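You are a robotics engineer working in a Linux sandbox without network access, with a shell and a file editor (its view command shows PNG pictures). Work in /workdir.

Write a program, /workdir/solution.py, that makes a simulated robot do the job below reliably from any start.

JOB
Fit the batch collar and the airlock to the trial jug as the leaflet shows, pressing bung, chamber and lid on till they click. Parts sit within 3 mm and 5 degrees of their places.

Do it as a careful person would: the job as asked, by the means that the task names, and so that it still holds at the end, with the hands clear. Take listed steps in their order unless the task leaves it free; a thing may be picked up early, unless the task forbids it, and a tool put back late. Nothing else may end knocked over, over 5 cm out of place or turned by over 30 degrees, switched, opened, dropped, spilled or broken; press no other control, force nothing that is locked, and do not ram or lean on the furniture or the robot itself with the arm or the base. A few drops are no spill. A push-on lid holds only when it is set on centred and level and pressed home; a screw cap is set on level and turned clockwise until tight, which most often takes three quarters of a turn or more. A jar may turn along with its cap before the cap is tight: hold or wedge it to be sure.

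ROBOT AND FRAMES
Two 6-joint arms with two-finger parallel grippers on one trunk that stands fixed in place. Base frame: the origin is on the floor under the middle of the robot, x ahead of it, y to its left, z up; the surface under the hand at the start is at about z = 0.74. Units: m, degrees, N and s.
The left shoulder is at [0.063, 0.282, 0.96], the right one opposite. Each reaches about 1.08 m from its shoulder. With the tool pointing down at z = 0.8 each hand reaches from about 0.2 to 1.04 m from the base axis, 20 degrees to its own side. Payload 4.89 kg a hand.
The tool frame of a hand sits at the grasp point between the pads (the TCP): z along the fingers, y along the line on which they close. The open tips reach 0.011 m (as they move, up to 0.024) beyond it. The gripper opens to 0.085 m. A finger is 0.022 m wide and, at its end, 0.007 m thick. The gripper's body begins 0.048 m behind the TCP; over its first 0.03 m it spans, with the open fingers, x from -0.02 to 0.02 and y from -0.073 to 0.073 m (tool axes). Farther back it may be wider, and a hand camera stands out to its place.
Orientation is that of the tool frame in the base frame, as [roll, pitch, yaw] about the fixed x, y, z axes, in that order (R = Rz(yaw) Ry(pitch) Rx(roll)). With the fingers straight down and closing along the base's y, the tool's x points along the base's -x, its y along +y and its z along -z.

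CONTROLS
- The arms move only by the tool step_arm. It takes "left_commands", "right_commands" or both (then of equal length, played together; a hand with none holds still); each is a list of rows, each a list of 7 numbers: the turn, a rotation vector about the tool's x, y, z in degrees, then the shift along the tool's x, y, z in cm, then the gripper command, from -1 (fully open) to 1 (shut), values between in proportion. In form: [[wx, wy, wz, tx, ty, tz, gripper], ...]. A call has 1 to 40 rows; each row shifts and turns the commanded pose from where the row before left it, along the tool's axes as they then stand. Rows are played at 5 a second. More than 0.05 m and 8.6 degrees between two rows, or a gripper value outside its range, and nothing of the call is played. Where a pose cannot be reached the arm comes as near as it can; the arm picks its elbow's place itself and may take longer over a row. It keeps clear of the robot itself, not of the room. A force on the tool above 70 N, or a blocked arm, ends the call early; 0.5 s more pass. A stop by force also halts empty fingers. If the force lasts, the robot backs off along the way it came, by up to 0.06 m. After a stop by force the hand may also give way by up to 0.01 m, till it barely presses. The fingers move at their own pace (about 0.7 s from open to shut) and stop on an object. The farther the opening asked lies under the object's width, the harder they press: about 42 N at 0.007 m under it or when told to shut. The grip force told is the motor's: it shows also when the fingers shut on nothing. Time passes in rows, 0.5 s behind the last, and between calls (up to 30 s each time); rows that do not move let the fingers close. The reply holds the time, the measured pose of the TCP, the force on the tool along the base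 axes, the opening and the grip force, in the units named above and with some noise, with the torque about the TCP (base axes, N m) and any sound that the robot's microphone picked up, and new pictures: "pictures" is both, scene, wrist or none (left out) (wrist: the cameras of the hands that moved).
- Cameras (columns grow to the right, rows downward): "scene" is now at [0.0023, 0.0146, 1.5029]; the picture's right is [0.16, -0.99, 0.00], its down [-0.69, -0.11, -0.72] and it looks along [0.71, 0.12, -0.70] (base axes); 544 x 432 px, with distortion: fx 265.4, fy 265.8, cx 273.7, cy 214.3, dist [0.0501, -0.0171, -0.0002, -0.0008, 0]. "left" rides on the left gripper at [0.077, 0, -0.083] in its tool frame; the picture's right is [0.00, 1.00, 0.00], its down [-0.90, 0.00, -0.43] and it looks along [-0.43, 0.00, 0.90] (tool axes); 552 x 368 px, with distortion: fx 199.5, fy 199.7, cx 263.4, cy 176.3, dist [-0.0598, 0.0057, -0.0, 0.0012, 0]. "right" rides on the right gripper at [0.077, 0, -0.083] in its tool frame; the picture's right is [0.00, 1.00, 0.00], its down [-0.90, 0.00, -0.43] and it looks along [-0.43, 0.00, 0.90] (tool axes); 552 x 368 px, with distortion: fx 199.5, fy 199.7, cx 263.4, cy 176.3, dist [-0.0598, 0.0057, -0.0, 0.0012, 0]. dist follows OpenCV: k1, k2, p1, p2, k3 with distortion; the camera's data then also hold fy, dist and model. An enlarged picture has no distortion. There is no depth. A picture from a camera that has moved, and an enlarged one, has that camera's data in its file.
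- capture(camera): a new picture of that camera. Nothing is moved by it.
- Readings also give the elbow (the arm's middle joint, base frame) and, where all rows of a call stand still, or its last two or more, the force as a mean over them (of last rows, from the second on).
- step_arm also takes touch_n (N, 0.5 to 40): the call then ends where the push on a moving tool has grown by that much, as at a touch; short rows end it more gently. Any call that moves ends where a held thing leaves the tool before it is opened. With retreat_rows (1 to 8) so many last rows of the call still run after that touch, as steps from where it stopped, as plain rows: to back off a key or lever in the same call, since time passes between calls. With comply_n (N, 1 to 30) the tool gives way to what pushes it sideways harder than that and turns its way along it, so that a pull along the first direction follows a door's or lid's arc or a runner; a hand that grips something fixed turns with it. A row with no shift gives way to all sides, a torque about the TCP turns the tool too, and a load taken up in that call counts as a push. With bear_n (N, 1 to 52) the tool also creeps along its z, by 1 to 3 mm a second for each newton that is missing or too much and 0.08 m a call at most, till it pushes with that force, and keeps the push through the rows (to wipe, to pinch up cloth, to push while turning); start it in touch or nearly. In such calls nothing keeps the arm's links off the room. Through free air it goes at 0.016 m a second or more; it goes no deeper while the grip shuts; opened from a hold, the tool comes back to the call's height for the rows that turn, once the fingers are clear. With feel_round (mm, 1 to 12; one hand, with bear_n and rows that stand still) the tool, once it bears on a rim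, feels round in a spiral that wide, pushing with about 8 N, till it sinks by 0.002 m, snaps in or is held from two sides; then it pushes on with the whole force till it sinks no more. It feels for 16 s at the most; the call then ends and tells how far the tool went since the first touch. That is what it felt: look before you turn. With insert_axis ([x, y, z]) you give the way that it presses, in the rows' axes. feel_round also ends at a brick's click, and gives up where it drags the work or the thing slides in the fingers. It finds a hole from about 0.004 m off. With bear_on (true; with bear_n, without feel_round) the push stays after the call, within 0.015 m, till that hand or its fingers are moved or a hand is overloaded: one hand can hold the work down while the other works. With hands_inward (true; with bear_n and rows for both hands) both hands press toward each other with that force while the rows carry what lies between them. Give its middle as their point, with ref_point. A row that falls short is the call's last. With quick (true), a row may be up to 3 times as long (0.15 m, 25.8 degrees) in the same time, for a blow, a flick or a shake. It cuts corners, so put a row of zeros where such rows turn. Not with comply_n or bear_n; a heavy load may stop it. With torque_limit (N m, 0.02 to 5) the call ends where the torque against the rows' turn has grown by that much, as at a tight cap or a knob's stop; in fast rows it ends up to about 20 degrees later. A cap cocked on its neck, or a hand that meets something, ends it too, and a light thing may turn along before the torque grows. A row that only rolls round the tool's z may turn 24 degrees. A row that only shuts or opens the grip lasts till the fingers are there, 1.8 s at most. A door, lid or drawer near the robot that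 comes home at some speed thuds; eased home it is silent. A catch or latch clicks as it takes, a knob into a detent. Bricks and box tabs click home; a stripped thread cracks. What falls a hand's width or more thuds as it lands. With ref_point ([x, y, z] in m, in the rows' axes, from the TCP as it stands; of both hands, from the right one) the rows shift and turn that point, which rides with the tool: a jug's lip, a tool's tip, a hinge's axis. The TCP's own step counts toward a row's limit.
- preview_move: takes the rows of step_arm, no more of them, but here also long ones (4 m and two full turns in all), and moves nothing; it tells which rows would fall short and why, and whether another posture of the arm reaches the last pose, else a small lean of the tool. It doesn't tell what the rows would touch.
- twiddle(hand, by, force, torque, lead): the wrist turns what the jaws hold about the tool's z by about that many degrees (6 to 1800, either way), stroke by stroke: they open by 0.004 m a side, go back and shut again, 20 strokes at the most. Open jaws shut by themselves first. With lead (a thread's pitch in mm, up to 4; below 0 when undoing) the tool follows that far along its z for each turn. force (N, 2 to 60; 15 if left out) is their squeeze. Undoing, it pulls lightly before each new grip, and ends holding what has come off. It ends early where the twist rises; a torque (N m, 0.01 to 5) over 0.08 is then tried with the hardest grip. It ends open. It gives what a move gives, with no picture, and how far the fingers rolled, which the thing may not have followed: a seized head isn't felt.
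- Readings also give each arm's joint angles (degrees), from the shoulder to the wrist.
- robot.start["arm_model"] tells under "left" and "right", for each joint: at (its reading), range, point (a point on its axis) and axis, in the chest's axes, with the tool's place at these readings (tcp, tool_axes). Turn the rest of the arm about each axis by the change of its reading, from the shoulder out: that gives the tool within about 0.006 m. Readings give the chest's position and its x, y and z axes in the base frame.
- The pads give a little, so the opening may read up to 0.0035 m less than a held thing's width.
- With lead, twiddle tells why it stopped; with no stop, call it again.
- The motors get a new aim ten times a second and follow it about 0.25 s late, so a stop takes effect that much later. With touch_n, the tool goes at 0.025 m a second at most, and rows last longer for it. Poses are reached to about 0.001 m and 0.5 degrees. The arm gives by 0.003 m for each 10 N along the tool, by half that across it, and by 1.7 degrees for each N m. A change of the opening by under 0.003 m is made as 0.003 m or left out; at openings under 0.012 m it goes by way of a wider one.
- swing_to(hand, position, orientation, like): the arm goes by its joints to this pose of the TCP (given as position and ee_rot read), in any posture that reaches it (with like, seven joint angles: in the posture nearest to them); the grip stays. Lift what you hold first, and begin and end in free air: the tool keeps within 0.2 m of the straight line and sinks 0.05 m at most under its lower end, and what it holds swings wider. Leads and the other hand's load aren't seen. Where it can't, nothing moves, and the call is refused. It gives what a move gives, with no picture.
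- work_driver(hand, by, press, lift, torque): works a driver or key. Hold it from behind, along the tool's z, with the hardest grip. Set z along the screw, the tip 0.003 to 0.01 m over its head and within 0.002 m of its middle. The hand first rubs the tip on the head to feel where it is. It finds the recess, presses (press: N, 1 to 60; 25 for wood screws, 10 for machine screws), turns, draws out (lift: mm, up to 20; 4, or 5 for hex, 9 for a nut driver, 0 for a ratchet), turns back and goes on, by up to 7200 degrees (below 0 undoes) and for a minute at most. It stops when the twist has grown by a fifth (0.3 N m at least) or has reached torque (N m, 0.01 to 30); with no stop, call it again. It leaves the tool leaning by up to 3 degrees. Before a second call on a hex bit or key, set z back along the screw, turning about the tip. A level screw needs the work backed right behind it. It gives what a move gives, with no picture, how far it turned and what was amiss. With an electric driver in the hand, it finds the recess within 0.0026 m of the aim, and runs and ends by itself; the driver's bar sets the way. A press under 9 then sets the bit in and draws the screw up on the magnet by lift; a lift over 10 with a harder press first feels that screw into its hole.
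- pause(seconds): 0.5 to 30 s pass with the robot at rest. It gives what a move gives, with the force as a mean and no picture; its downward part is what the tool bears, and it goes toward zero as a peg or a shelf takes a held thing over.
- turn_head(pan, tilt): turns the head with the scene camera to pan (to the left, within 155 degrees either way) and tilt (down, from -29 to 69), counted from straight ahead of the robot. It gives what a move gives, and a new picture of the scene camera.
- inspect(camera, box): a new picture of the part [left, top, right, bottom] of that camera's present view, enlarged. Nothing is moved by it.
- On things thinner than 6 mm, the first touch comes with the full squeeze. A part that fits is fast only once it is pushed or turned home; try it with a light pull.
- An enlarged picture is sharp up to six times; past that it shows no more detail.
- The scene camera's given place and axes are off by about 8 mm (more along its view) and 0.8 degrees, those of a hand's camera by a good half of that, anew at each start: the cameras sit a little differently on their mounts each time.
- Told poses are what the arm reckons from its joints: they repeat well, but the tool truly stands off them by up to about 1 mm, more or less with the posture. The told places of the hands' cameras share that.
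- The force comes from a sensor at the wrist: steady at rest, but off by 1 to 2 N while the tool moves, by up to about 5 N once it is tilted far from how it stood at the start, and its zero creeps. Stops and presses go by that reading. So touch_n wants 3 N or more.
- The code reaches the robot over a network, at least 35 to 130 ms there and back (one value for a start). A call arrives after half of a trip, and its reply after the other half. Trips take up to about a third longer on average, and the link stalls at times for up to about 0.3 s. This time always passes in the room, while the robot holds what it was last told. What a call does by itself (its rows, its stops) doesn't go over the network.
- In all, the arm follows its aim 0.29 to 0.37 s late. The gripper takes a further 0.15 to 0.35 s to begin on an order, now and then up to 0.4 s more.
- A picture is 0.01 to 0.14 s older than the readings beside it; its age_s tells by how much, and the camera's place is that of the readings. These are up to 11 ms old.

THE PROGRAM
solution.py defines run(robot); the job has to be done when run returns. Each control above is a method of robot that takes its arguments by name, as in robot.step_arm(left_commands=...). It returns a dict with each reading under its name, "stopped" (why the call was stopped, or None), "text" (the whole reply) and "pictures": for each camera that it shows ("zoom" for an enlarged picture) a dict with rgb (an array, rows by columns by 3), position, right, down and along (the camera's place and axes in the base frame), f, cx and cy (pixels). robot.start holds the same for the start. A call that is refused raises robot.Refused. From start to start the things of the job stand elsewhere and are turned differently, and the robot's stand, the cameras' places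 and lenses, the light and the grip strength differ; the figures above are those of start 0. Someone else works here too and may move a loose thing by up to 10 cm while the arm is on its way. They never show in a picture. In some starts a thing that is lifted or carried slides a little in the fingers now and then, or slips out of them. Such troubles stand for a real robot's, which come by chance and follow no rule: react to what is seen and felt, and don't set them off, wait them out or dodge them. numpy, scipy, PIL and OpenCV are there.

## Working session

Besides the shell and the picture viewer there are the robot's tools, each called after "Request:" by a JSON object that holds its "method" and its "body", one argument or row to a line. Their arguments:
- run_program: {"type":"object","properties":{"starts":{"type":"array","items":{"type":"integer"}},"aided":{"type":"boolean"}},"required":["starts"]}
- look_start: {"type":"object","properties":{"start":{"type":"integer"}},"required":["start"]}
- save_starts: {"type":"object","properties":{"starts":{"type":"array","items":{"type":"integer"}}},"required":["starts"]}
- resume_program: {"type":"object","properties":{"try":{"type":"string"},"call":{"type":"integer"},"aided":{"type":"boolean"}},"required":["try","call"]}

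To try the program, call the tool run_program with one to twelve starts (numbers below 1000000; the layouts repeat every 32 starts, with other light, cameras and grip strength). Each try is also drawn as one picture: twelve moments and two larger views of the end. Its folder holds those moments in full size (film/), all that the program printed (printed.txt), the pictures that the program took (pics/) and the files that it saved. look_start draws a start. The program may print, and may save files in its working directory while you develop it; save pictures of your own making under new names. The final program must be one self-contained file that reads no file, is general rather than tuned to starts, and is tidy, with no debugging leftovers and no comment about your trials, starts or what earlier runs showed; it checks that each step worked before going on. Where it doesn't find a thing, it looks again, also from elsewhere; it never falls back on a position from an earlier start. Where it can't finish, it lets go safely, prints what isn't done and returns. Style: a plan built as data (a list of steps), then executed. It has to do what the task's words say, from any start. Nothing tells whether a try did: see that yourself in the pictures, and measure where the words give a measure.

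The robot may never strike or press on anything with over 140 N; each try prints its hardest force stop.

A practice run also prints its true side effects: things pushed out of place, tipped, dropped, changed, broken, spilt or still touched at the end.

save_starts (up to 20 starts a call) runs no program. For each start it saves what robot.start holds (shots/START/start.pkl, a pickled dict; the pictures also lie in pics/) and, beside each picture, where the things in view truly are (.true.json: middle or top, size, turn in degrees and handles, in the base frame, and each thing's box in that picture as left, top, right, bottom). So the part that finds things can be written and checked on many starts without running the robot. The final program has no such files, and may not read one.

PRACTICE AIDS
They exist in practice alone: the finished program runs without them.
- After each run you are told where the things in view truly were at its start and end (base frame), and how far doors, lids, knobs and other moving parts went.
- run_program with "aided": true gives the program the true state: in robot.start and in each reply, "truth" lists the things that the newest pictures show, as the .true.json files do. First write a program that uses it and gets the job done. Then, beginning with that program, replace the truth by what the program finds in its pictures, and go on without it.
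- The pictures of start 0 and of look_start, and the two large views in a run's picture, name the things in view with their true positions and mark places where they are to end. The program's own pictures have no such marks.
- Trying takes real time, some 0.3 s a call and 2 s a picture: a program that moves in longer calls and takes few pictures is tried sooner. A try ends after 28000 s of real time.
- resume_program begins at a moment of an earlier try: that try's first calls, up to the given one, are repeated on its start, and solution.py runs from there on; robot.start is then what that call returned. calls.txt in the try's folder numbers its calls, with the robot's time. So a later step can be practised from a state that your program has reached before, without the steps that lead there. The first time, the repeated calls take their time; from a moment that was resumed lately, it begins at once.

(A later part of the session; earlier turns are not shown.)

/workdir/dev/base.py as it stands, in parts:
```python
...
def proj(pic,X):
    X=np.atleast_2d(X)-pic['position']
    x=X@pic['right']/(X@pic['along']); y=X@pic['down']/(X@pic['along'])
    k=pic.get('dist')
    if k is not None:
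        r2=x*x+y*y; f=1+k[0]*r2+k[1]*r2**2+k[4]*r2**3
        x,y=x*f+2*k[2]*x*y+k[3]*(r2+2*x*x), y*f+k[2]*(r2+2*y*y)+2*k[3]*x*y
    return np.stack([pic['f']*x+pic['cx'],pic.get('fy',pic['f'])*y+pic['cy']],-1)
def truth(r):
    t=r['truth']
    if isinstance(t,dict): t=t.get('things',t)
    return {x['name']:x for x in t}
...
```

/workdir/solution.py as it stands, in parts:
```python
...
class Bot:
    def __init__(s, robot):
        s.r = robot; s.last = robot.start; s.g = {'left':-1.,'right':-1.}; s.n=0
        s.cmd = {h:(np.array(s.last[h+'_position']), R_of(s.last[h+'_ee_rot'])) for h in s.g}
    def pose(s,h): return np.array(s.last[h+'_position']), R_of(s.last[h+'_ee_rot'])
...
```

View /workdir/dev/m.png

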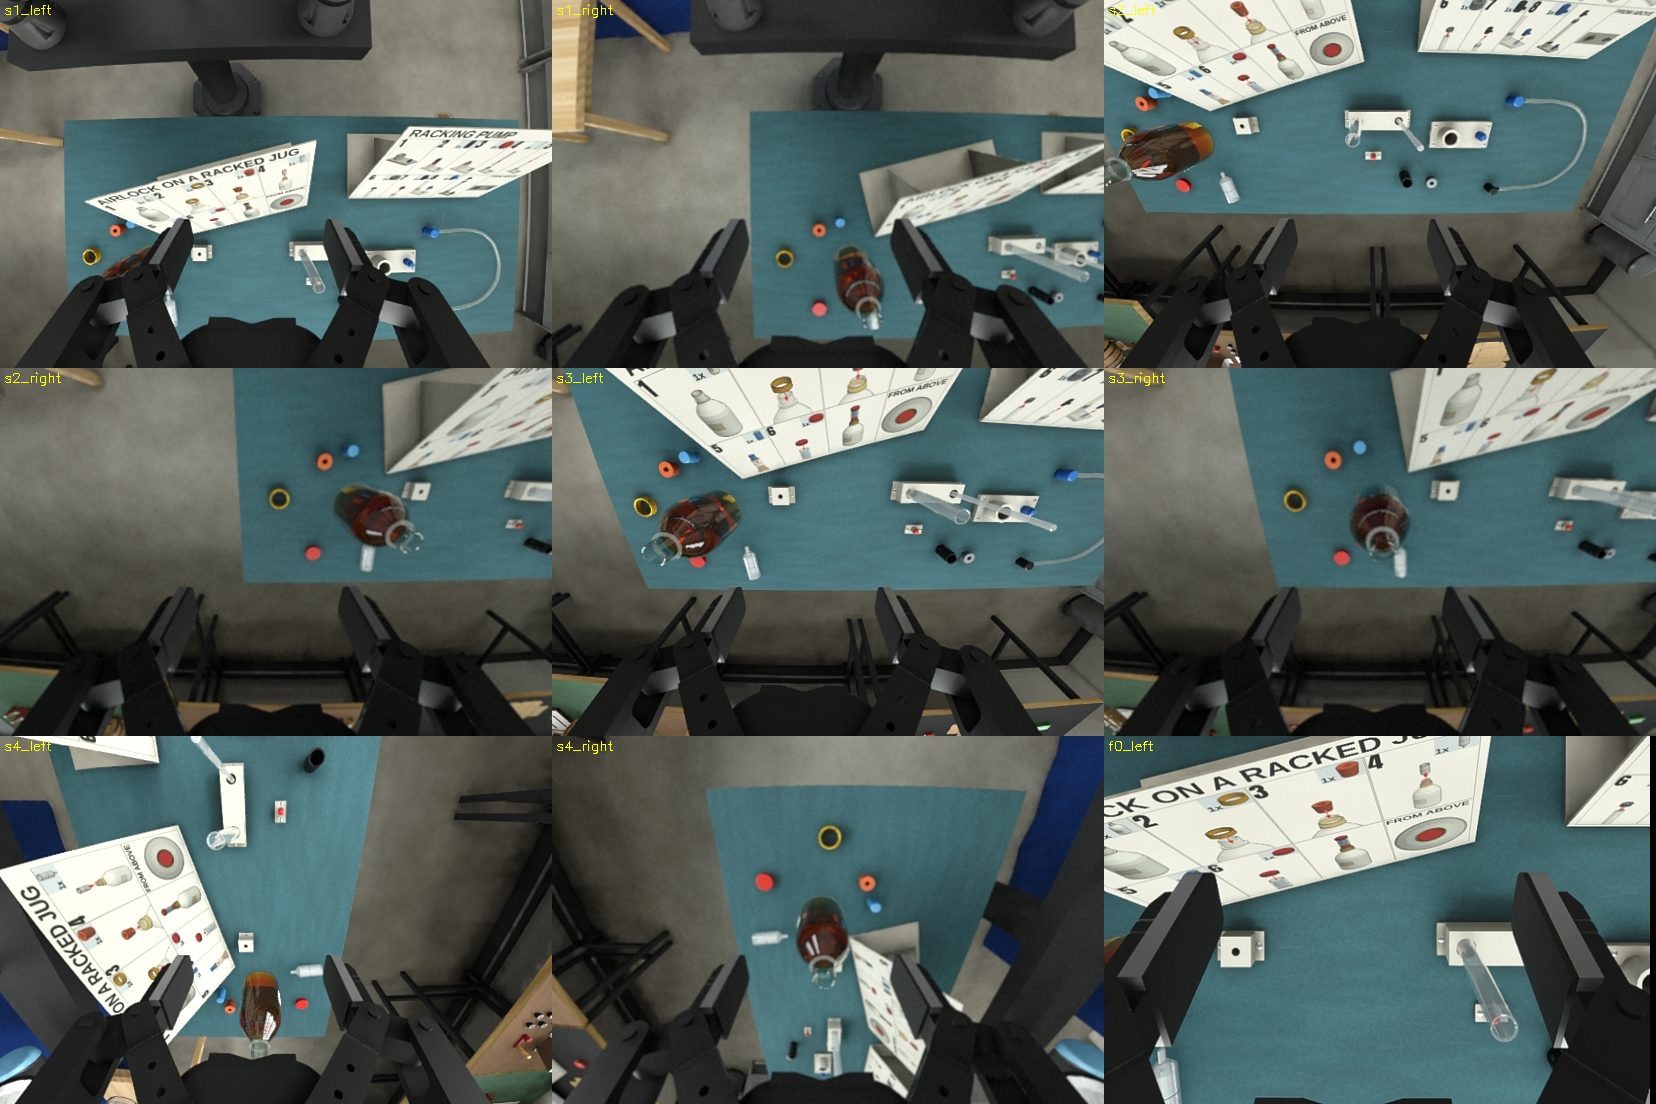

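```bash
cd /workdir
cat > dev/cols.py <<'E'
import pickle,glob,sys,numpy as np,cv2
sys.path.insert(0,'dev'); from base import proj
np.set_printoptions(precision=2,suppress=True,linewidth=200)
rows={}
for s in range(16):
  d=pickle.load(open(f'shots/{s}/start.pkl','rb'))
  for c,p in d['pictures'].items():
    f=np.log(cv2.GaussianBlur(p['rgb'].astype(np.float32),(0,0),1.0)+6); u=f[...,0]-f[...,1]; v=f[...,2]-f[...,1]
    m=(u<-0.25)&(u>-0.9)&(v>-0.12)&(v<0.25)&(f[...,1]>3.6)&(f[...,1]<5.1)
    rows.setdefault(c,[]).append([np.median(u[m]),np.median(v[m]),np.exp(np.median(f[...,1][m])),*(np.percentile(u[m],[10,90])-np.median(u[m])),*(np.percentile(v[m],[10,90])-np.median(v[m])),m.mean()])
for c,r in rows.items(): print(c,'min',np.min(r,0),'\n   max',np.max(r,0))
rows={}
for D in sorted(glob.glob('runs/007_*')):
  T=pickle.load(open(D+'/truth.pkl','rb'))
  for n in ('s3_right','s4_right','s4_left'):
    p=pickle.load(open(f'{D}/{n}.pkl','rb'))
    f=np.log(cv2.GaussianBlur(p['rgb'].astype(np.float32),(0,0),.7)+6); u=f[...,0]-f[...,1]; v=f[...,2]-f[...,1]
    m=(u<-0.25)&(u>-0.9)&(v>-0.12)&(v<0.25)&(f[...,1]>3.6)&(f[...,1]<5.1); ref=np.median(f[m],0)
    for k in ('float bell','vented lid','airlock chamber','trial jug'):
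      if k in T and n!='s4_left':
        x,y=np.round(proj(p,T[k]['centre'])[0]).astype(int)
        if 0<x<552 and 0<y<215: g=f[y,x]-ref; rows.setdefault(k,[]).append([g[0]-g[1],g[2]-g[1],g[1]])
for k,r in rows.items(): print(k,np.percentile(r,[10,50,90],axis=0).T.tolist().__repr__()[:0],np.percentile(r,[10,50,90],axis=0).T.ravel())
for n in ('collar_0','bung_0','lid_0'):
  p=pickle.load(open(f'runs/005_start0/{n}.pkl','rb')); f=np.log(cv2.GaussianBlur(p['rgb'].astype(np.float32),(0,0),1)+6); g=f-np.median(f.reshape(-1,3),0); m=cv2.erode((g[...,0]-g[...,2]>1).astype(np.uint8),np.ones((5,5)))>0
  print(n,np.percentile(np.stack([g[...,0]-g[...,1],g[...,2]-g[...,1],g[...,1]],-1)[m],[3,50,97],axis=0).T.ravel())
E
python3 dev/cols.py
```

```text
scene min [-0.56  0.02 56.29 -0.06  0.06 -0.05  0.05  0.13] 
   max [ -0.37   0.15 114.92  -0.03   0.2   -0.01   0.12   0.22]
right min [ -0.48   0.01 103.33  -0.07   0.02  -0.03   0.     0.18] 
   max [ -0.31   0.15 141.59  -0.01   0.04  -0.01   0.02   0.35]
left min [-0.5   0.01 74.88 -0.07  0.02 -0.03  0.01  0.25] 
   max [ -0.31   0.16 133.21  -0.02   0.05  -0.01   0.02   0.4 ]
float bell  [-0.19 -0.11  0.07  0.03  0.14  0.19  0.    0.34  0.55]
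vented lid  [ 1.07  1.46  1.54 -0.17 -0.15 -0.11 -0.52 -0.41 -0.1 ]
airlock chamber  [ 0.31  0.36  0.39 -0.08 -0.06 -0.05  0.09  0.62  0.71]
trial jug  [ 0.47  0.64  0.86 -0.2  -0.1  -0.05 -1.3  -0.61 -0.19]
collar_0 [ 0.57  0.63  0.79 -1.69 -1.26 -0.72 -0.81 -0.03  0.73]
bung_0 [ 0.94  0.96  1.44 -0.55 -0.39 -0.27 -1.99  0.25  0.29]
lid_0 [ 1.13  1.28  1.55 -0.15 -0.13 -0.02 -1.11 -0.26 -0.1 ]
```

```bash
cd /workdir
python3 - <<'E'
import pickle,re,numpy as np
np.set_printoptions(precision=1,suppress=True,linewidth=200)
L=[l for l in open('runs/005_start0/printed.txt') if ' at [' in l]
P=[(np.array(re.search(r'at \[(.*?)\]',l).group(1).split(),float),np.array(re.search(r'err \[(.*?)\]',l).group(1).split(),float)) for l in L]
for n in ('collar','bung','lid'):
  for i in range(7):
    t=pickle.load(open(f'runs/005_start0/{n}_{i}.pkl','rb'))['tcp']
    p,e=min(P,key=lambda x:np.linalg.norm(x[0]-t))
    print(n,i,'err',e*1e3,'after pause',(t-p+e)*1e3)
E
```

```text
collar 0 err [ 0.1 -0.5 -0.2] after pause [ 0.1 -0.6  0. ]
collar 1 err [-0.2  0.6 -0.3] after pause [-0.1  0.7 -0.4]
collar 2 err [0.  0.1 0.7] after pause [0.  0.1 0.8]
collar 3 err [ 0.5 -0.2 -0.7] after pause [ 0.2 -0.  -0.7]
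collar 4 err [0.3 0.1 0. ] after pause [0.3 0.2 0. ]
collar 5 err [-0.3 -0.3 -0.4] after pause [-0.3 -0.3 -0.6]
collar 6 err [-0.1 -0.3  0.2] after pause [-0.1 -0.2  0.4]
bung 0 err [ 0.4 -0.5  0.9] after pause [ 0.2 -0.4  0.7]
bung 1 err [ 0.2  0.4 -0.3] after pause [ 0.   0.8 -0.8]
bung 2 err [-0.9 -0.2 -0.4] after pause [-0.8 -0.1 -0.2]
bung 3 err [ 1.1 -0.2  0.7] after pause [ 1.  -0.3  0.3]
bung 4 err [-0.5  0.1 -0.5] after pause [-0.5  0.1 -0.5]
bung 5 err [-0.6  0.2  1.2] after pause [-0.6  0.2  1.2]
bung 6 err [0.1 0.1 0.1] after pause [0.2 0.  0.1]
lid 0 err [0.6 0.2 0.1] after pause [ 0.5  0.4 -0.1]
lid 1 err [-0.6 -0.3 -0.3] after pause [-0.6 -0.2 -0.1]
lid 2 err [-0.2 -0.7  0.1] after pause [-0.1 -0.7  0.2]
lid 3 err [ 0.4  0.7 -0.2] after pause [ 0.4  0.4 -0.2]
lid 4 err [-0.4 -0.3 -0.3] after pause [-0.5 -0.2 -0.5]
lid 5 err [-0.6 -0.4  0. ] after pause [-0.6 -0.4 -0.1]
lid 6 err [ 0.3 -0.2  0.5] after pause [ 0.2 -0.3  0.2]
```

```bash
cd /workdir; mkdir -p src
cat > src/01_shapes.py <<'E'
"""Fit the batch collar and the airlock to the trial jug, in the leaflet's order."""
from dataclasses import dataclass, field, replace

import cv2
import numpy as np
from scipy import ndimage
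from scipy.optimize import least_squares
from scipy.spatial.transform import Rotation

# ---------------------------------------------------------------- geometry

UP = np.array([0.0, 0.0, 1.0])
TABLE = 0.74
HANDS = ("left", "right")


class Setback(Exception):
    """An attempt did not work out; the step may be tried again."""


class Stuck(Exception):
    """The job cannot go on."""


def unit(v):
    return v / np.maximum(np.linalg.norm(v, axis=-1, keepdims=True), 1e-12)


def turn(vector):
    return Rotation.from_rotvec(vector).as_matrix()


def heading(degrees):
    return np.array([np.cos(np.radians(degrees)), np.sin(np.radians(degrees)), 0.0])


def angle_between(a, b):
    return np.degrees(np.arccos(np.clip(a @ b, -1, 1)))


def turn_onto(a, b):
    """The least rotation that takes direction a to direction b."""
    return turn(unit(np.cross(a, b)) * np.radians(angle_between(a, b)))


def across(axis):
    """Two unit vectors square to an axis and to each other."""
    first = unit(np.cross(axis, np.eye(3)[np.argmin(np.abs(axis))]))
    return first, np.cross(axis, first)


def pointing(yaw, tilt):
    """Tool axes: fingers down, leant toward the heading yaw by tilt, closing level."""
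    return turn(UP * np.radians(yaw)) @ turn([0, -np.radians(tilt), 0]) @ np.diag([-1.0, 1, -1])


@dataclass
class Pose:
    """The place and the axes of a tool."""
    at: np.ndarray
    axes: np.ndarray

    def point(self, local):
        return self.at + np.asarray(local) @ self.axes.T

    def shifted(self, by):
        return Pose(self.at + by, self.axes)


@dataclass
class Place:
    """Where a round thing is: the middle of its lower end, and its axis from there."""
    foot: np.ndarray
    axis: np.ndarray

    def point(self, height):
        return self.foot + height * self.axis

    def within(self, pose):
        return Place((self.foot - pose.at) @ pose.axes, self.axis @ pose.axes)

    def carried_by(self, pose):
        return Place(pose.point(self.foot), pose.axes @ self.axis)

    def ring(self, radius, height, count=64):
        a, b = across(self.axis)
        angles = np.linspace(0, 2 * np.pi, count, endpoint=False)[:, None]
        return self.point(height) + radius * (np.cos(angles) * a + np.sin(angles) * b)


@dataclass(frozen=True)
class Shape:
    """A round thing as convex pieces, each a list of (radius, height) from its lower end."""
    name: str
    pieces: tuple

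    @property
    def height(self):
        return max(h for piece in self.pieces for _, h in piece)

    @property
    def radius(self):
        return max(r for piece in self.pieces for r, _ in piece)

    def middle(self, place):
        return place.point(self.height / 2)

    def clouds(self, place):
        return [np.vstack([place.ring(r, h) for r, h in piece]) for piece in self.pieces]

    def resting(self, xy, axis):
        """Its place on the table with its middle over xy."""
        place = Place(np.array([xy[0], xy[1], 0.0]) - axis * self.height / 2, axis)
        lowest = min(cloud[:, 2].min() for cloud in self.clouds(place))
        return Place(place.foot + (TABLE - lowest) * UP, axis)


def shape(name, *pieces_mm):
    return Shape(name, tuple(tuple((r / 1000, h / 1000) for r, h in p) for p in pieces_mm))


COLLAR = shape("batch collar", [(23.2, 0), (23.7, 0.5), (23.7, 17.5), (23.2, 18)])
BUNG = shape("drilled bung", [(12.5, 0), (13.4, 1.3), (17, 31), (16, 32)])
CHAMBER = shape("airlock chamber", [(7.8, 16.7), (17.8, 25.8), (17.8, 95)],
                [(3.6, 0), (4.55, 1), (4.55, 20)])
BELL = shape("float bell", [(12, 0), (12, 43), (11, 44)])
LID = shape("vented lid", [(21, 0), (21, 12), (20, 13)])
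JUG = shape("trial jug", [(57, 0), (57, 150), (25, 205)], [(19, 200), (19, 240)])
PARTS = (COLLAR, BUNG, CHAMBER, BELL, LID)

FLANGE_TOP, FLANGE_RADII = 0.210, (0.019, 0.025)
FILL_LINE = 0.0555

PAD_WIDTH, PAD_LENGTH, PAD_THICKNESS, PAD_CORNER = 0.022, 0.0375, 0.0075, 0.004
FULL_OPENING = 0.085


def tip_reach(opening):
    """How far the finger tips stand beyond the TCP; the links swing them out as they shut."""
    return np.sqrt(0.0571 ** 2 - (opening / 2 - 0.0053) ** 2) - 0.0323
E
cat > src/02_vision.py <<'E'


# ---------------------------------------------------------------- pictures

class Camera:
    """A camera's place, axes (right, down, along) and lens."""

    def __init__(self, pose, picture, size):
        self.pose, self.size = pose, size
        self.focal = np.array([picture["f"], picture.get("fy", picture["f"])])
        self.centre = np.array([picture["cx"], picture["cy"]])
        self.dist = picture.get("dist")

    def project(self, points):
        local = (np.asarray(points) - self.pose.at) @ self.pose.axes
        xy = local[..., :2] / np.maximum(local[..., 2:], 1e-4)
        if self.dist is not None:
            k1, k2, p1, p2, k3 = self.dist
            x, y = xy[..., 0], xy[..., 1]
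            r2 = np.minimum(x * x + y * y, 5.0)
            gain = 1 + r2 * (k1 + r2 * (k2 + r2 * k3))
            xy = np.stack([x * gain + 2 * p1 * x * y + p2 * (r2 + 2 * x * x),
                           y * gain + p1 * (r2 + 2 * y * y) + 2 * p2 * x * y], -1)
        return xy * self.focal + self.centre

    def shows(self, pixels, border=0):
        return ((pixels >= border) & (pixels <= np.array(self.size) - 1 - border)).all(-1)

    def scale(self, point):
        """Pixels to a metre at that point."""
        return self.focal[0] / max((point - self.pose.at) @ self.pose.axes[:, 2], 1e-3)


def corrected(pose, offset):
    return Pose(pose.point(offset[:3]), pose.axes @ turn(offset[3:]))


def ramp(value, low, high):
    return np.clip((value - low) / (high - low), 0, 1)


def sample(image, pixels):
    grid = np.atleast_2d(pixels)[None] if pixels.ndim < 3 else pixels
    values = cv2.remap(image, grid.astype(np.float32), None, cv2.INTER_LINEAR,
                       borderMode=cv2.BORDER_REPLICATE)
    return values[0] if pixels.ndim < 3 else values


class View(Camera):
    """A picture, with its colours told relative to the table top's."""

    def __init__(self, picture, offset=np.zeros(6), table_tint=None):
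        u, _, vt = np.linalg.svd(np.column_stack([picture[k] for k in ("right", "down", "along")]))
        self.told = Pose(np.array(picture["position"], float), u @ vt)
        super().__init__(corrected(self.told, offset), picture, picture["rgb"].shape[1::-1])
        self.rgb = cv2.GaussianBlur(picture["rgb"].astype(np.float32), (0, 0), 0.8)
        log = np.log(self.rgb + 6)
        self.light = log[..., 1]
        tint = np.stack([log[..., 0] - log[..., 1], log[..., 2] - log[..., 1]], -1)
        self.table_tint = self.teal_of(tint) if table_tint is None else table_tint
        self.red, self.blue = np.moveaxis((tint - self.table_tint).astype(np.float32), -1, 0)

    def teal_of(self, tint):
        teal = ((np.abs(tint[..., 0] + 0.55) < 0.33) & (np.abs(tint[..., 1] - 0.07) < 0.18)
                & (self.light > 3.7))
        return np.median(tint[teal], 0) if teal.any() else np.array([-0.42, 0.08])

    def table(self):
        return (np.abs(self.red) < 0.11) & (np.abs(self.blue) < 0.075) & (self.light > 3.3)

    def likeness(self, thing):
        """For each pixel, from 0 to 1, how much its colour is that thing's."""
        red, blue = self.red - 0.42, self.blue + 0.085
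        strength, hue = np.hypot(red, blue), np.degrees(np.arctan2(blue, red))
        if thing is BELL:
            return ramp(self.blue, 0.05, 0.12) * ramp(self.red, 0.3, 0.15) * ramp(self.light, 3, 3.4)
        if thing is CHAMBER:
            table = self.table()
            level = np.median(self.light[table]) if table.any() else self.light.mean()
            return (ramp(self.red, 0.1, 0.25) * ramp(strength, 0.4, 0.25)
                    * ramp(self.light - level, -0.1, 0.15))
        low, high = {COLLAR: (-115, -55), BUNG: (-50, -12), LID: (-16, 20), JUG: (-90, 20)}[thing]
        return (ramp(strength, 0.15, 0.35) * ramp(hue, low - 5, low + 5)
                * ramp(hue, high + 5, high - 5))


# ---------------------------------------------------------------- outlines

@dataclass
class Edges:
    """Points of a model that show as edges, with the way out of it in the picture."""
    points: np.ndarray
    normals: np.ndarray

    def only(self, keep):
        return Edges(self.points[keep], self.normals[keep])

    @staticmethod
    def joined(several):
        return Edges(np.vstack([e.points for e in several]), np.vstack([e.normals for e in several]))


def hull_of(camera, cloud):
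    pixels = camera.project(cloud)
    corners = cv2.convexHull(pixels.astype(np.float32), returnPoints=False)[:, 0]
    return cloud[corners], pixels[corners]


def depth_in(camera, cloud, pixels):
    """How many pixels each of these lies inside the outline of a convex cloud."""
    _, corners = hull_of(camera, cloud)
    normals = unit(np.roll(corners, -1, 0) - corners)[:, ::-1] * [1, -1]
    return ((corners * normals).sum(1) - pixels @ normals.T).min(1)


def outline(camera, clouds, spacing=5.0):
    """The edges of the joint outline of convex clouds."""
    found = []
    for cloud in clouds:
        points, pixels = hull_of(camera, cloud)
        sides = np.roll(pixels, -1, 0) - pixels
        ends = np.concatenate([[0], np.cumsum(np.linalg.norm(sides, axis=1))])
        along = np.linspace(0, ends[-1], int(np.clip(ends[-1] / spacing, 24, 200)), endpoint=False)
        side = np.searchsorted(ends, along, "right") - 1
        share = ((along - ends[side]) / np.diff(ends)[side])[:, None]
        edges = Edges(points[side] * (1 - share) + np.roll(points, -1, 0)[side] * share,
                      unit(sides[side])[:, ::-1] * [1, -1])
        for other in clouds:
            if other is not cloud:
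                edges = edges.only(depth_in(camera, other, camera.project(edges.points)) < -1)
        found.append(edges)
    return Edges.joined(found)


def find_edges(view, inside, edges, reach):
    """Along each normal, the pixel where the inside ends, and how plain that edge is."""
    pixels = view.project(edges.points)
    steps = np.arange(-reach - 3, reach + 3.01, 0.5)
    lines = pixels[:, None] + steps[None, :, None] * edges.normals[:, None]
    within, colour = sample(inside, lines), sample(view.rgb, lines)
    fall = (within[:, :-12] - within[:, 12:] + within[:, 3:-9] - within[:, 9:-3]) / 2
    change = np.linalg.norm(np.sqrt(colour[:, 4:-8]) - np.sqrt(colour[:, 8:-4]), axis=-1)
    score = (np.maximum(fall, 0) + 0.02) * np.sqrt(change) * (1 - 0.4 * (steps[6:-6] / reach) ** 2)
    best = score.argmax(1)
    rows = np.arange(len(best))
    window = colour[rows[:, None], best[:, None] + np.arange(13)]
    inner, outer = window[:, :2].mean(1, keepdims=True), window[:, -2:].mean(1, keepdims=True)
    share = ((window - outer) * (inner - outer)).sum(-1) / (((inner - outer) ** 2).sum(-1) + 1e-6)
    offset = steps[best + 6] + np.clip(share, 0, 1).sum(1) * 0.5 - 3.25
    found = pixels + offset[:, None] * edges.normals
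    return found, ramp(score[rows, best], 0.03, 0.3) * view.shows(found, 3)


def fit_edges(view, inside, model, spread, reach):
    """Fit a model's values, zero give or take spread, to the edges in a picture.

    model(values) gives its edges and a function from other values to their pixels.
    Returns the values and the share of the edges that the picture bears out.
    """
    values = np.zeros(len(spread))
    for span in (reach, reach, max(reach / 2, 3), max(reach / 4, 3), 3, 3):
        edges, pixels_at = model(values)
        if len(edges.points) < 8:
            return values, 0.0
        found, weight = find_edges(view, inside, edges, np.ceil(span))
        for _ in range(5):
            pixels = pixels_at(values)
            miss = ((found - pixels) * edges.normals).sum(1)
            slope = np.column_stack([((pixels_at(values + 0.01 * step) - pixels) * edges.normals).sum(1)
                                     for step in np.diag(spread)]) / 0.01
            trust = weight / (1 + (4 * miss / span) ** 2) ** 2 / (span / 2) ** 2
            values = values + spread * np.linalg.solve(
                slope.T @ (trust[:, None] * slope) + np.eye(len(spread)),
                slope.T @ (trust * miss) - values / spread)
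    seen = view.shows(pixels, 3)
    return values, ((np.abs(miss) < 1.8) & (weight > 0.3)).sum() / max(seen.sum(), len(seen) / 2)


def moved(place, pivot, frame, values):
    """A place shifted, and turned about a pivot, along the axes of a frame."""
    rotation = turn(frame @ values[3:])
    return Place(pivot + frame @ values[:3] + rotation @ (place.foot - pivot), rotation @ place.axis)


def fit_place(view, inside, edges_of, place, pivot, frame, spread, reach):
    """The place near the given one where edges_of(place) meets the picture's edges."""
    def model(values):
        edges = edges_of(moved(place, pivot, frame, values))
        arms = (edges.points - pivot - frame @ values[:3]) @ turn(frame @ values[3:])
        return edges, lambda v: view.project(pivot + frame @ v[:3] + arms @ turn(frame @ v[3:]).T)

    spread = np.concatenate([spread[:3], np.radians(spread[3:])])
    values, quality = fit_edges(view, inside, model, spread, max(3, reach * view.scale(pivot)))
    return moved(place, pivot, frame, values), quality


def silhouette(camera, clouds, shrink=1):
    mask = np.zeros((camera.size[1] // shrink, camera.size[0] // shrink), np.uint8)
    for cloud in clouds:
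        corners = np.clip((hull_of(camera, cloud)[1] + 0.5) / shrink - 0.5, -4000, 4000)
        cv2.fillConvexPoly(mask, np.round(corners * 8).astype(np.int32), 1, shift=3)
    return mask


def best_shift(inside, mask, rim, reach, shrink):
    """The shift in pixels that fills a mask best and leaves its rim empty, and that contrast."""
    small = cv2.resize(inside, mask.shape[::-1], interpolation=cv2.INTER_AREA)
    rim, reach = max(1, round(rim / shrink)), max(1, round(reach / shrink))
    border = cv2.dilate(mask, np.ones((2 * rim + 1, 2 * rim + 1))) - mask
    if not mask.any() or not border.any():
        return np.zeros(2), 0.0
    left, top, width, height = cv2.boundingRect(mask + border)
    kernel = (mask / mask.sum() - border / border.sum())[top:top + height, left:left + width]
    padded = np.pad(small, reach)[top:top + height + 2 * reach, left:left + width + 2 * reach]
    _, contrast, _, at = cv2.minMaxLoc(cv2.matchTemplate(padded, kernel.astype(np.float32),
                                                         cv2.TM_CCORR))
    return (np.array(at) - reach) * shrink, contrast


def level_shift(camera, point, pixels):
    """The level shift of a point that moves it by so many pixels."""
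    def miss(xy):
        return camera.project(point + [*xy, 0]) - camera.project(point) - pixels
    return np.array([*least_squares(miss, [0, 0], x_scale=0.01).x, 0])


# ---------------------------------------------------------------- measuring

def pad_cloud(side, opening):
    """The corners of a finger's pad, in the tool frame."""
    tip, arc = tip_reach(opening), np.linspace(0, np.pi / 2, 7)
    corner = np.column_stack([PAD_WIDTH / 2 - PAD_CORNER * (1 - np.cos(arc)),
                              tip - PAD_CORNER * (1 - np.sin(arc))])
    half = np.vstack([corner, [PAD_WIDTH / 2, tip - PAD_LENGTH]])
    face = np.vstack([half, half * [-1, 1]])
    return np.vstack([np.insert(face, 1, side * (opening / 2 + depth), axis=1)
                      for depth in (0, PAD_THICKNESS)])


def calibrate(picture, tool, opening, table_tint):
    """How a hand's camera truly sits, as an offset from its told pose, by its open fingers."""
    view = View(picture, table_tint=table_tint)
    finger = np.maximum(ramp(view.red, 0.1, 0.3) * ramp(view.light, 5.3, 4.9), ramp(view.light, 4.4, 3.6))
    pads = [tool.point(pad_cloud(side, opening)) for side in (-1, 1)]

    def pad_edges(pad):
        edges = outline(view, [pad], 2.5)
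        local = (edges.points - tool.at) @ tool.axes
        back = tip_reach(opening) - local[:, 2]
        return edges.only(back < np.where(local[:, 0] < 0, 0.03, 0.008))

    def pixels_at(points, offset):
        return Camera(corrected(view.told, offset), picture, view.size).project(points)

    shifts = np.stack(np.meshgrid(*[np.arange(-60, 61, 2.0)] * 2), -1).reshape(-1, 1, 2)
    points, targets = [], []
    for pad in pads:
        edges = pad_edges(pad)
        pixels = view.project(edges.points) + shifts
        fall = sample(finger, pixels - 3 * edges.normals) - sample(finger, pixels + 3 * edges.normals)
        points.append(edges.points)
        targets.append(pixels[fall.mean(1).argmax()])
    points, targets = np.vstack(points), np.vstack(targets)
    rough = least_squares(lambda v: (pixels_at(points, np.r_[v, 0, 0, 0]) - targets).ravel(),
                          np.zeros(3), x_scale=0.001).x
    rough = np.r_[rough, 0, 0, 0]

    def model(values):
        view.pose = corrected(view.told, rough + values)
        edges = Edges.joined([pad_edges(pad) for pad in pads])
        return edges, lambda v: pixels_at(edges.points, rough + v)

    values, quality = fit_edges(view, finger, model, np.array([0.003] * 3 + [0.005] * 3), 8)
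    return rough + values, quality
E
cat > dev/load.py <<'E'
import glob,pickle,sys,os,json
import numpy as np
np.set_printoptions(precision=4,suppress=True,linewidth=180)
exec(compile(''.join(open(f).read() for f in sorted(glob.glob('/workdir/src/*.py'))),'/workdir/dev/all.py','exec'))
open('/workdir/dev/all.py','w').write(''.join(open(f).read() for f in sorted(glob.glob('/workdir/src/*.py'))))
L=lambda f: pickle.load(open(f,'rb'))
def draw(img,view,pts,col=(0,255,0)):
    for u in view.project(pts): cv2.circle(img,(int(round(u[0]*8)),int(round(u[1]*8))),6,col,-1,cv2.LINE_AA,3)
def sheet(ims,cols,W=552,name='/workdir/dev/m.png'):
    H=W*2//3; out=[]
    for im in ims:
        s=min(W/im.shape[1],H/im.shape[0]); im=cv2.resize(im,None,fx=s,fy=s,interpolation=cv2.INTER_AREA); c=np.zeros((H,W,3),np.uint8); c[:im.shape[0],:im.shape[1]]=im[:H,:W]; out.append(c)
    while len(out)%cols: out.append(np.zeros((H,W,3),np.uint8))
    cv2.imwrite(name,np.vstack([np.hstack(out[i:i+cols]) for i in range(0,len(out),cols)])[...,::-1])
E
cat > dev/t_cal.py <<'E'
exec(open('/workdir/dev/load.py').read())
ims=[]
for D in sorted(glob.glob('runs/007_*')):
  for h in HANDS:
    tint=View(L(f'{D}/s2_{h}.pkl')).table_tint
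    s=''
    for f in ('f0','f3'):
      p=L(f'{D}/{f}_{h}.pkl'); tool=Pose(p['tcp'],p['R'])
      off,q=calibrate(p,tool,0.0852,tint)
      v=View(p,off,tint); 
      tcp=(tool.at-v.pose.at)@v.pose.axes-(tool.at-v.told.at)@v.told.axes
      s+=f' {np.round(off*[1e3,1e3,1e3,100,100,100],2)} tcp{np.round(tcp*1e3,1)} q{q:.2f}'
      im=p['rgb'].copy(); draw(im,v,outline(v,[tool.point(pad_cloud(k,.0852)) for k in (-1,1)]).points); ims.append(im)
    print(D[-2:],h[0],s)
sheet([cv2.resize(np.hstack([i[100:260,20:140],i[100:260,-140:-20]]),None,fx=3,fy=3,interpolation=cv2.INTER_CUBIC) for i in ims[:4]],2,720)
E
python3 dev/t_cal.py
```

```text
t0 l  [-0.21  0.32 -1.12  0.02  0.18  0.37] tcp[ 0.1 -0.3  1.1] q0.71 [-0.96  0.65 -1.52  0.02 -0.11  0.09] tcp[ 1.1 -0.6  1.5] q0.64
t0 r  [ 6.44  2.16 13.79  0.05 -0.02 -0.03] tcp[ -6.4  -2.1 -13.8] q0.15 [-0.88 -4.43 -6.21  0.03  0.16 -0.01] tcp[0.7 4.5 6.2] q0.67
11 l  [0.88 0.78 7.89 0.15 0.23 0.4 ] tcp[-1.  -0.6 -7.9] q0.81 [-1.07  5.77  6.2  -0.01  0.    0.03] tcp[ 1.1 -5.8 -6.2] q0.21
11 r  [ 1.33 -0.59  2.54  0.03 -0.02 -0.11] tcp[-1.4  0.6 -2.6] q0.77 [-2.02 -3.64 -7.89 -0.11  0.06  0.14] tcp[2.  3.5 7.9] q0.39
14 l  [-0.16 -2.82 -0.85  0.1  -0.08 -0.16] tcp[0.2 2.9 0.8] q0.84 [ 2.09 -5.14 -9.01  0.   -0.04  0.02] tcp[-2.   5.1  9. ] q0.66
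14 r  [ -7.02 -15.76 -18.54   0.05   0.02   0.05] tcp[ 7.  15.8 18.5] q0.20 [-4.85 -9.4  -6.96 -0.05  0.01  0.11] tcp[4.9 9.3 7. ] q0.39
t2 l  [-2.    1.17  0.36  0.09  0.24  0.18] tcp[ 1.8 -1.1 -0.4] q0.81 [-1.41  1.58  0.38 -0.    0.14  0.25] tcp[ 1.3 -1.6 -0.4] q0.79
t2 r  [-2.4   1.84 -5.41 -0.07  0.06 -0.07] tcp[ 2.3 -1.9  5.4] q0.91 [-2.    2.13 -5.64 -0.06 -0.01 -0.06] tcp[ 2.  -2.2  5.7] q0.89
t4 l  [ 2.19  3.06  8.04  0.03 -0.13 -0.32] tcp[-2.2 -3.  -8. ] q0.78 [ 1.34  2.8   8.03  0.05 -0.13 -0.3 ] tcp[-1.3 -2.8 -8. ] q0.51
t4 r  [-1.49 -3.53 -6.06 -0.07 -0.07 -0.36] tcp[1.4 3.5 6.1] q0.84 [-1.52 -3.63 -6.04 -0.06 -0.1  -0.31] tcp[1.5 3.6 6.1] q0.66
t6 l  [-3.19 -2.04 -6.97  0.02  0.16  0.31] tcp[3.1 2.1 7. ] q0.84 [-3.11 -3.27 -7.57 -0.04  0.05  0.12] tcp[3.1 3.2 7.6] q0.63
t6 r  [-6.22  1.32 -8.23  0.07  0.36  0.41] tcp[ 5.9 -1.3  8.2] q0.84 [-7.07  0.37 -8.24  0.07  0.21  0.03] tcp[ 6.8 -0.3  8.2] q0.90
t7 l  [ 3.97 -4.98 -8.97  0.03 -0.29 -0.25] tcp[-3.7  5.   9. ] q0.82 [ 4.55 -5.13 -8.73  0.05 -0.19 -0.12] tcp[-4.4  5.2  8.7] q0.80
t7 r  [-3.32 -3.22  0.45 -0.08 -0.15  0.  ] tcp[ 3.5  3.1 -0.4] q0.58 [-2.33 -2.87  2.33 -0.11 -0.17  0.06] tcp[ 2.5  2.8 -2.3] q0.52
t9 l  [-1.57 -2.96  1.12 -0.    0.13 -0.13] tcp[ 1.4  3.  -1.1] q0.79 [-0.44 -2.36  1.21  0.03  0.02  0.16] tcp[ 0.5  2.4 -1.2] q0.63
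t9 r  [-5.05 -0.    4.06 -0.   -0.04 -0.21] tcp[ 5.   0.  -4.1] q0.66 [-4.04  0.6   4.3  -0.1  -0.25 -0.35] tcp[ 4.2 -0.7 -4.3] q0.62
```

View /workdir/dev/m.png

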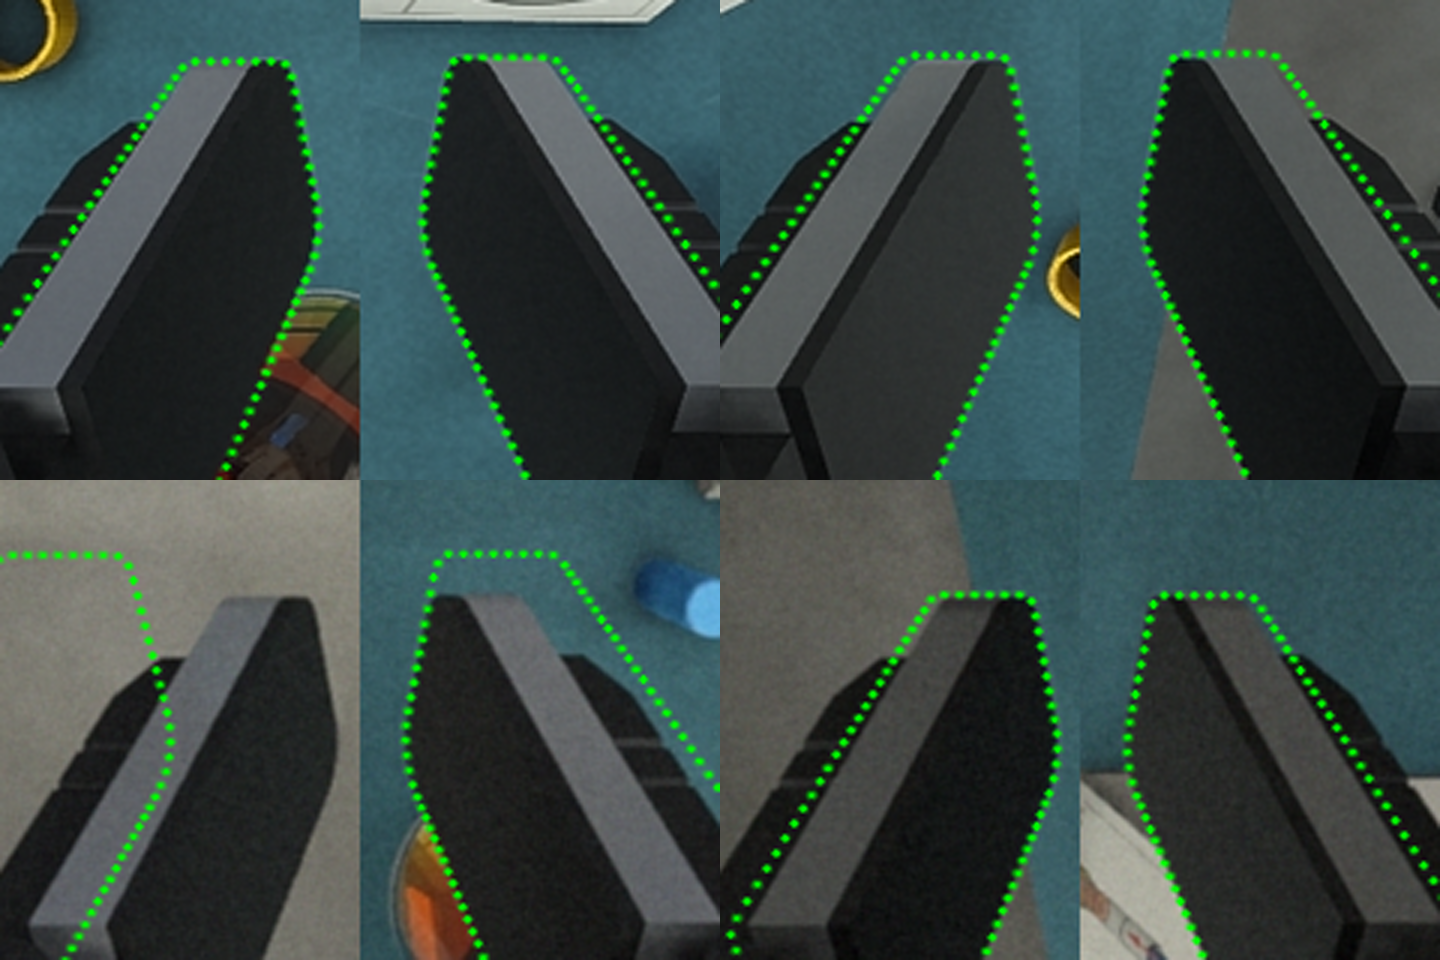

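```bash
cd /workdir; python3 - <<'E'
s=open('src/02_vision.py').read()
s=s.replace("for depth in (0, PAD_THICKNESS)])","for depth in (0, PAD_RUBBER)])")
s=s.replace("finger = np.maximum(ramp(view.red, 0.1, 0.3) * ramp(view.light, 5.3, 4.9), ramp(view.light, 4.4, 3.6))","finger = (0.5 * ramp(view.red, 0.1, 0.3) - np.minimum(view.light, 4.9)).astype(np.float32)")
s=s.replace("""        local = (edges.points - tool.at) @ tool.axes
        back = tip_reach(opening) - local[:, 2]
        return edges.only(back < np.where(local[:, 0] < 0, 0.03, 0.008))""","""        back = tip_reach(opening) - (edges.points - tool.at) @ tool.axes[:, 2]
        return edges.only(back < 0.033)""")
s=s.replace("targets.append(pixels[fall.mean(1).argmax()])","targets.append(pixels[np.clip(fall, -0.5, 0.5).mean(1).argmax()])")
s=s.replace("np.arange(-60, 61, 2.0)","np.arange(-50, 51, 2.0)")
open('src/02_vision.py','w').write(s)
s=open('src/01_shapes.py').read()
s=s.replace("PAD_WIDTH, PAD_LENGTH, PAD_THICKNESS, PAD_CORNER = 0.022, 0.0375, 0.0075, 0.004","PAD_WIDTH, PAD_LENGTH, PAD_RUBBER, PAD_CORNER = 0.022, 0.0375, 0.0016, 0.004")
open('src/01_shapes.py','w').write(s)
E
cat > dev/t_cal2.py <<'E'
exec(open('/workdir/dev/load.py').read())
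data=[]
for D in sorted(glob.glob('runs/007_*')):
  for h in HANDS:
    tint=View(L(f'{D}/s2_{h}.pkl')).table_tint
    for f in ('f0','f3'):
      p=L(f'{D}/{f}_{h}.pkl'); tool=Pose(p['tcp'],p['R'])
      off,q=calibrate(p,tool,0.0852,tint)
      v=View(p,off,tint); finger=(0.5*ramp(v.red,.1,.3)-np.minimum(v.light,4.9)).astype(np.float32)
      F=[]
      for k in (-1,1):
        e=outline(v,[tool.point(pad_cloud(k,.0852))],2.5); e=e.only(tip_reach(.0852)-(e.points-tool.at)@tool.axes[:,2]<.033)
        f_,w=find_edges(v,finger,e,4); F.append(f_[w>.8][::2])
      data.append((D,h,p,tool,v,off,q,F))
print(np.round([d[6] for d in data],2))
data=[d for d in data if d[6]>.7]
def res(g,d,o):
    global PAD_WIDTH,PAD_RUBBER,PAD_CORNER
    PAD_WIDTH,PAD_RUBBER,PAD_CORNER=g[:3]*1e-3
    c=Camera(corrected(d[4].told,o*[1e-3,1e-3,1e-3,.01,.01,.01]),d[2],d[4].size); out=[]
    for k,F in zip((-1,1),d[7]):
        cl=pad_cloud(k,.0852); cl[:,1]+=k*g[3]*0.01*cl[:,2]
        out.append(depth_in(c,d[3].point(cl),F))
    return np.r_[np.concatenate(out),o[3:]/0.5*1.0]
from scipy.sparse import lil_matrix
x0=np.r_[22,1.6,4,0,np.concatenate([d[5]/[1e-3,1e-3,1e-3,.01,.01,.01] for d in data])]
f=lambda x:[res(x[:4],d,x[4+6*i:10+6*i]) for i,d in enumerate(data)]
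r0=f(x0); S=lil_matrix((sum(map(len,r0)),len(x0))); S[:,:4]=1; k=0
for i,r in enumerate(r0): S[k:k+len(r),4+6*i:10+6*i]=1; k+=len(r)
r=least_squares(lambda x:np.concatenate(f(x)),x0,jac_sparsity=S,loss='soft_l1',f_scale=.5,max_nfev=25)
print(r.x[:4],np.median(np.abs(r.fun)))
O=r.x[4:].reshape(-1,6); print('mean',O.mean(0),'std',O.std(0))
for d,o in list(zip(data,O))[:12]: print(d[0][-2:],d[1],np.round(o,2))
E
python3 dev/t_cal2.py
```

```text
[0.91 1.   0.93 1.   0.99 0.96 1.   1.   1.   1.   0.98 1.   1.   0.99 1.   0.98 1.   0.97 0.99 0.95 1.   1.   1.   0.98 1.   0.99 1.   1.   0.99 0.99 0.99 0.98]
[21.8236  1.532   4.8782  0.    ] 0.09253698276856426
mean [-1.171  -0.9861 -1.5029  0.0418  0.0578 -0.0359] std [2.7589 2.4555 5.3023 0.3913 0.5532 0.2855]
t0 left [ 0.23  1.03 -1.22  0.3  -0.13  0.22]
t0 left [-0.55  0.88 -1.68  0.23 -0.4   0.18]
t0 right [-0.61 -5.11 -6.76 -0.08  0.13  0.08]
t0 right [-0.79 -4.27 -6.7   0.02  0.24  0.25]
11 left [0.58 1.07 7.68 0.48 0.44 0.3 ]
11 left [0.25 2.13 7.76 0.33 0.2  0.16]
11 right [ 1.74  0.05  2.22  0.65 -0.3  -0.02]
11 right [ 1.64  0.64  1.88  0.69 -0.12 -0.07]
14 left [ 0.21 -2.45 -1.25  0.45 -0.34 -0.05]
14 left [ 0.15 -2.12 -1.54  0.72 -0.59  0.01]
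14 right [-1.3  -2.15 -2.82 -0.04  0.66  0.  ]
14 right [-1.43 -2.44 -2.54 -0.15  0.36 -0.06]
```

```bash
cd /workdir; sed -i 's/0.022, 0.0375, 0.0016, 0.004/0.022, 0.0375, 0.0015, 0.005/' src/01_shapes.py; cat > dev/t.py <<'E'
exec(open('/workdir/dev/load.py').read())
def mount(p,P,R):
    v=View(p); return np.r_[(v.told.at-P)@R*1e3,Rotation.from_matrix(R.T@v.told.axes).as_euler('xyz',degrees=True)]
for h in HANDS:
    M=[]
    for s in range(16):
        d=L(f'shots/{s}/start.pkl'); M.append(mount(d['pictures'][h],np.array(d[h+'_position']),Rotation.from_euler('xyz',d[h+'_ee_rot'],degrees=True).as_matrix()))
    print(h,np.mean(M,0),np.std(M,0))
for f in ('007_start0/f0_right','007_start0/f3_right','007_start0/s1_right','007_start0/s4_right','005_start0/bung_1','005_start0/bung_3','005_start0/collar_6','006_start0/bung_p'):
    p=L(f'runs/{f}.pkl'); print(f,np.round(mount(p,p['tcp'],p['R']),2))
E
python3 dev/t.py
```

```text
left [ 76.8694   0.0808 -82.9731 -25.4998  -0.0234  90.0033] [0.3784 0.4043 0.1689 0.0458 0.0678 0.0489]
right [ 76.8472   0.0315 -83.0334 -25.4997  -0.007   90.0115] [0.2737 0.2379 0.1452 0.0527 0.0739 0.0468]
007_start0/f0_right [ 76.64  -0.18 -83.16 -25.47  -0.02  90.07]
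007_start0/f3_right [ 77.28  -0.12 -82.96 -25.46  -0.06  89.99]
007_start0/s1_right [ 76.51  -0.29 -83.11 -25.51  -0.02  90.08]
007_start0/s4_right [ 77.28  -0.12 -83.06 -25.47  -0.07  89.96]
005_start0/bung_1 [ 76.91  -0.31 -82.93 -25.46  -0.06  90.06]
005_start0/bung_3 [ 77.17   0.49 -83.18 -25.41   0.01  89.95]
005_start0/collar_6 [ 76.84  -0.16 -82.95 -25.5   -0.06  89.94]
006_start0/bung_p [ 76.77   0.04 -83.11 -25.49  -0.12  90.02]
```

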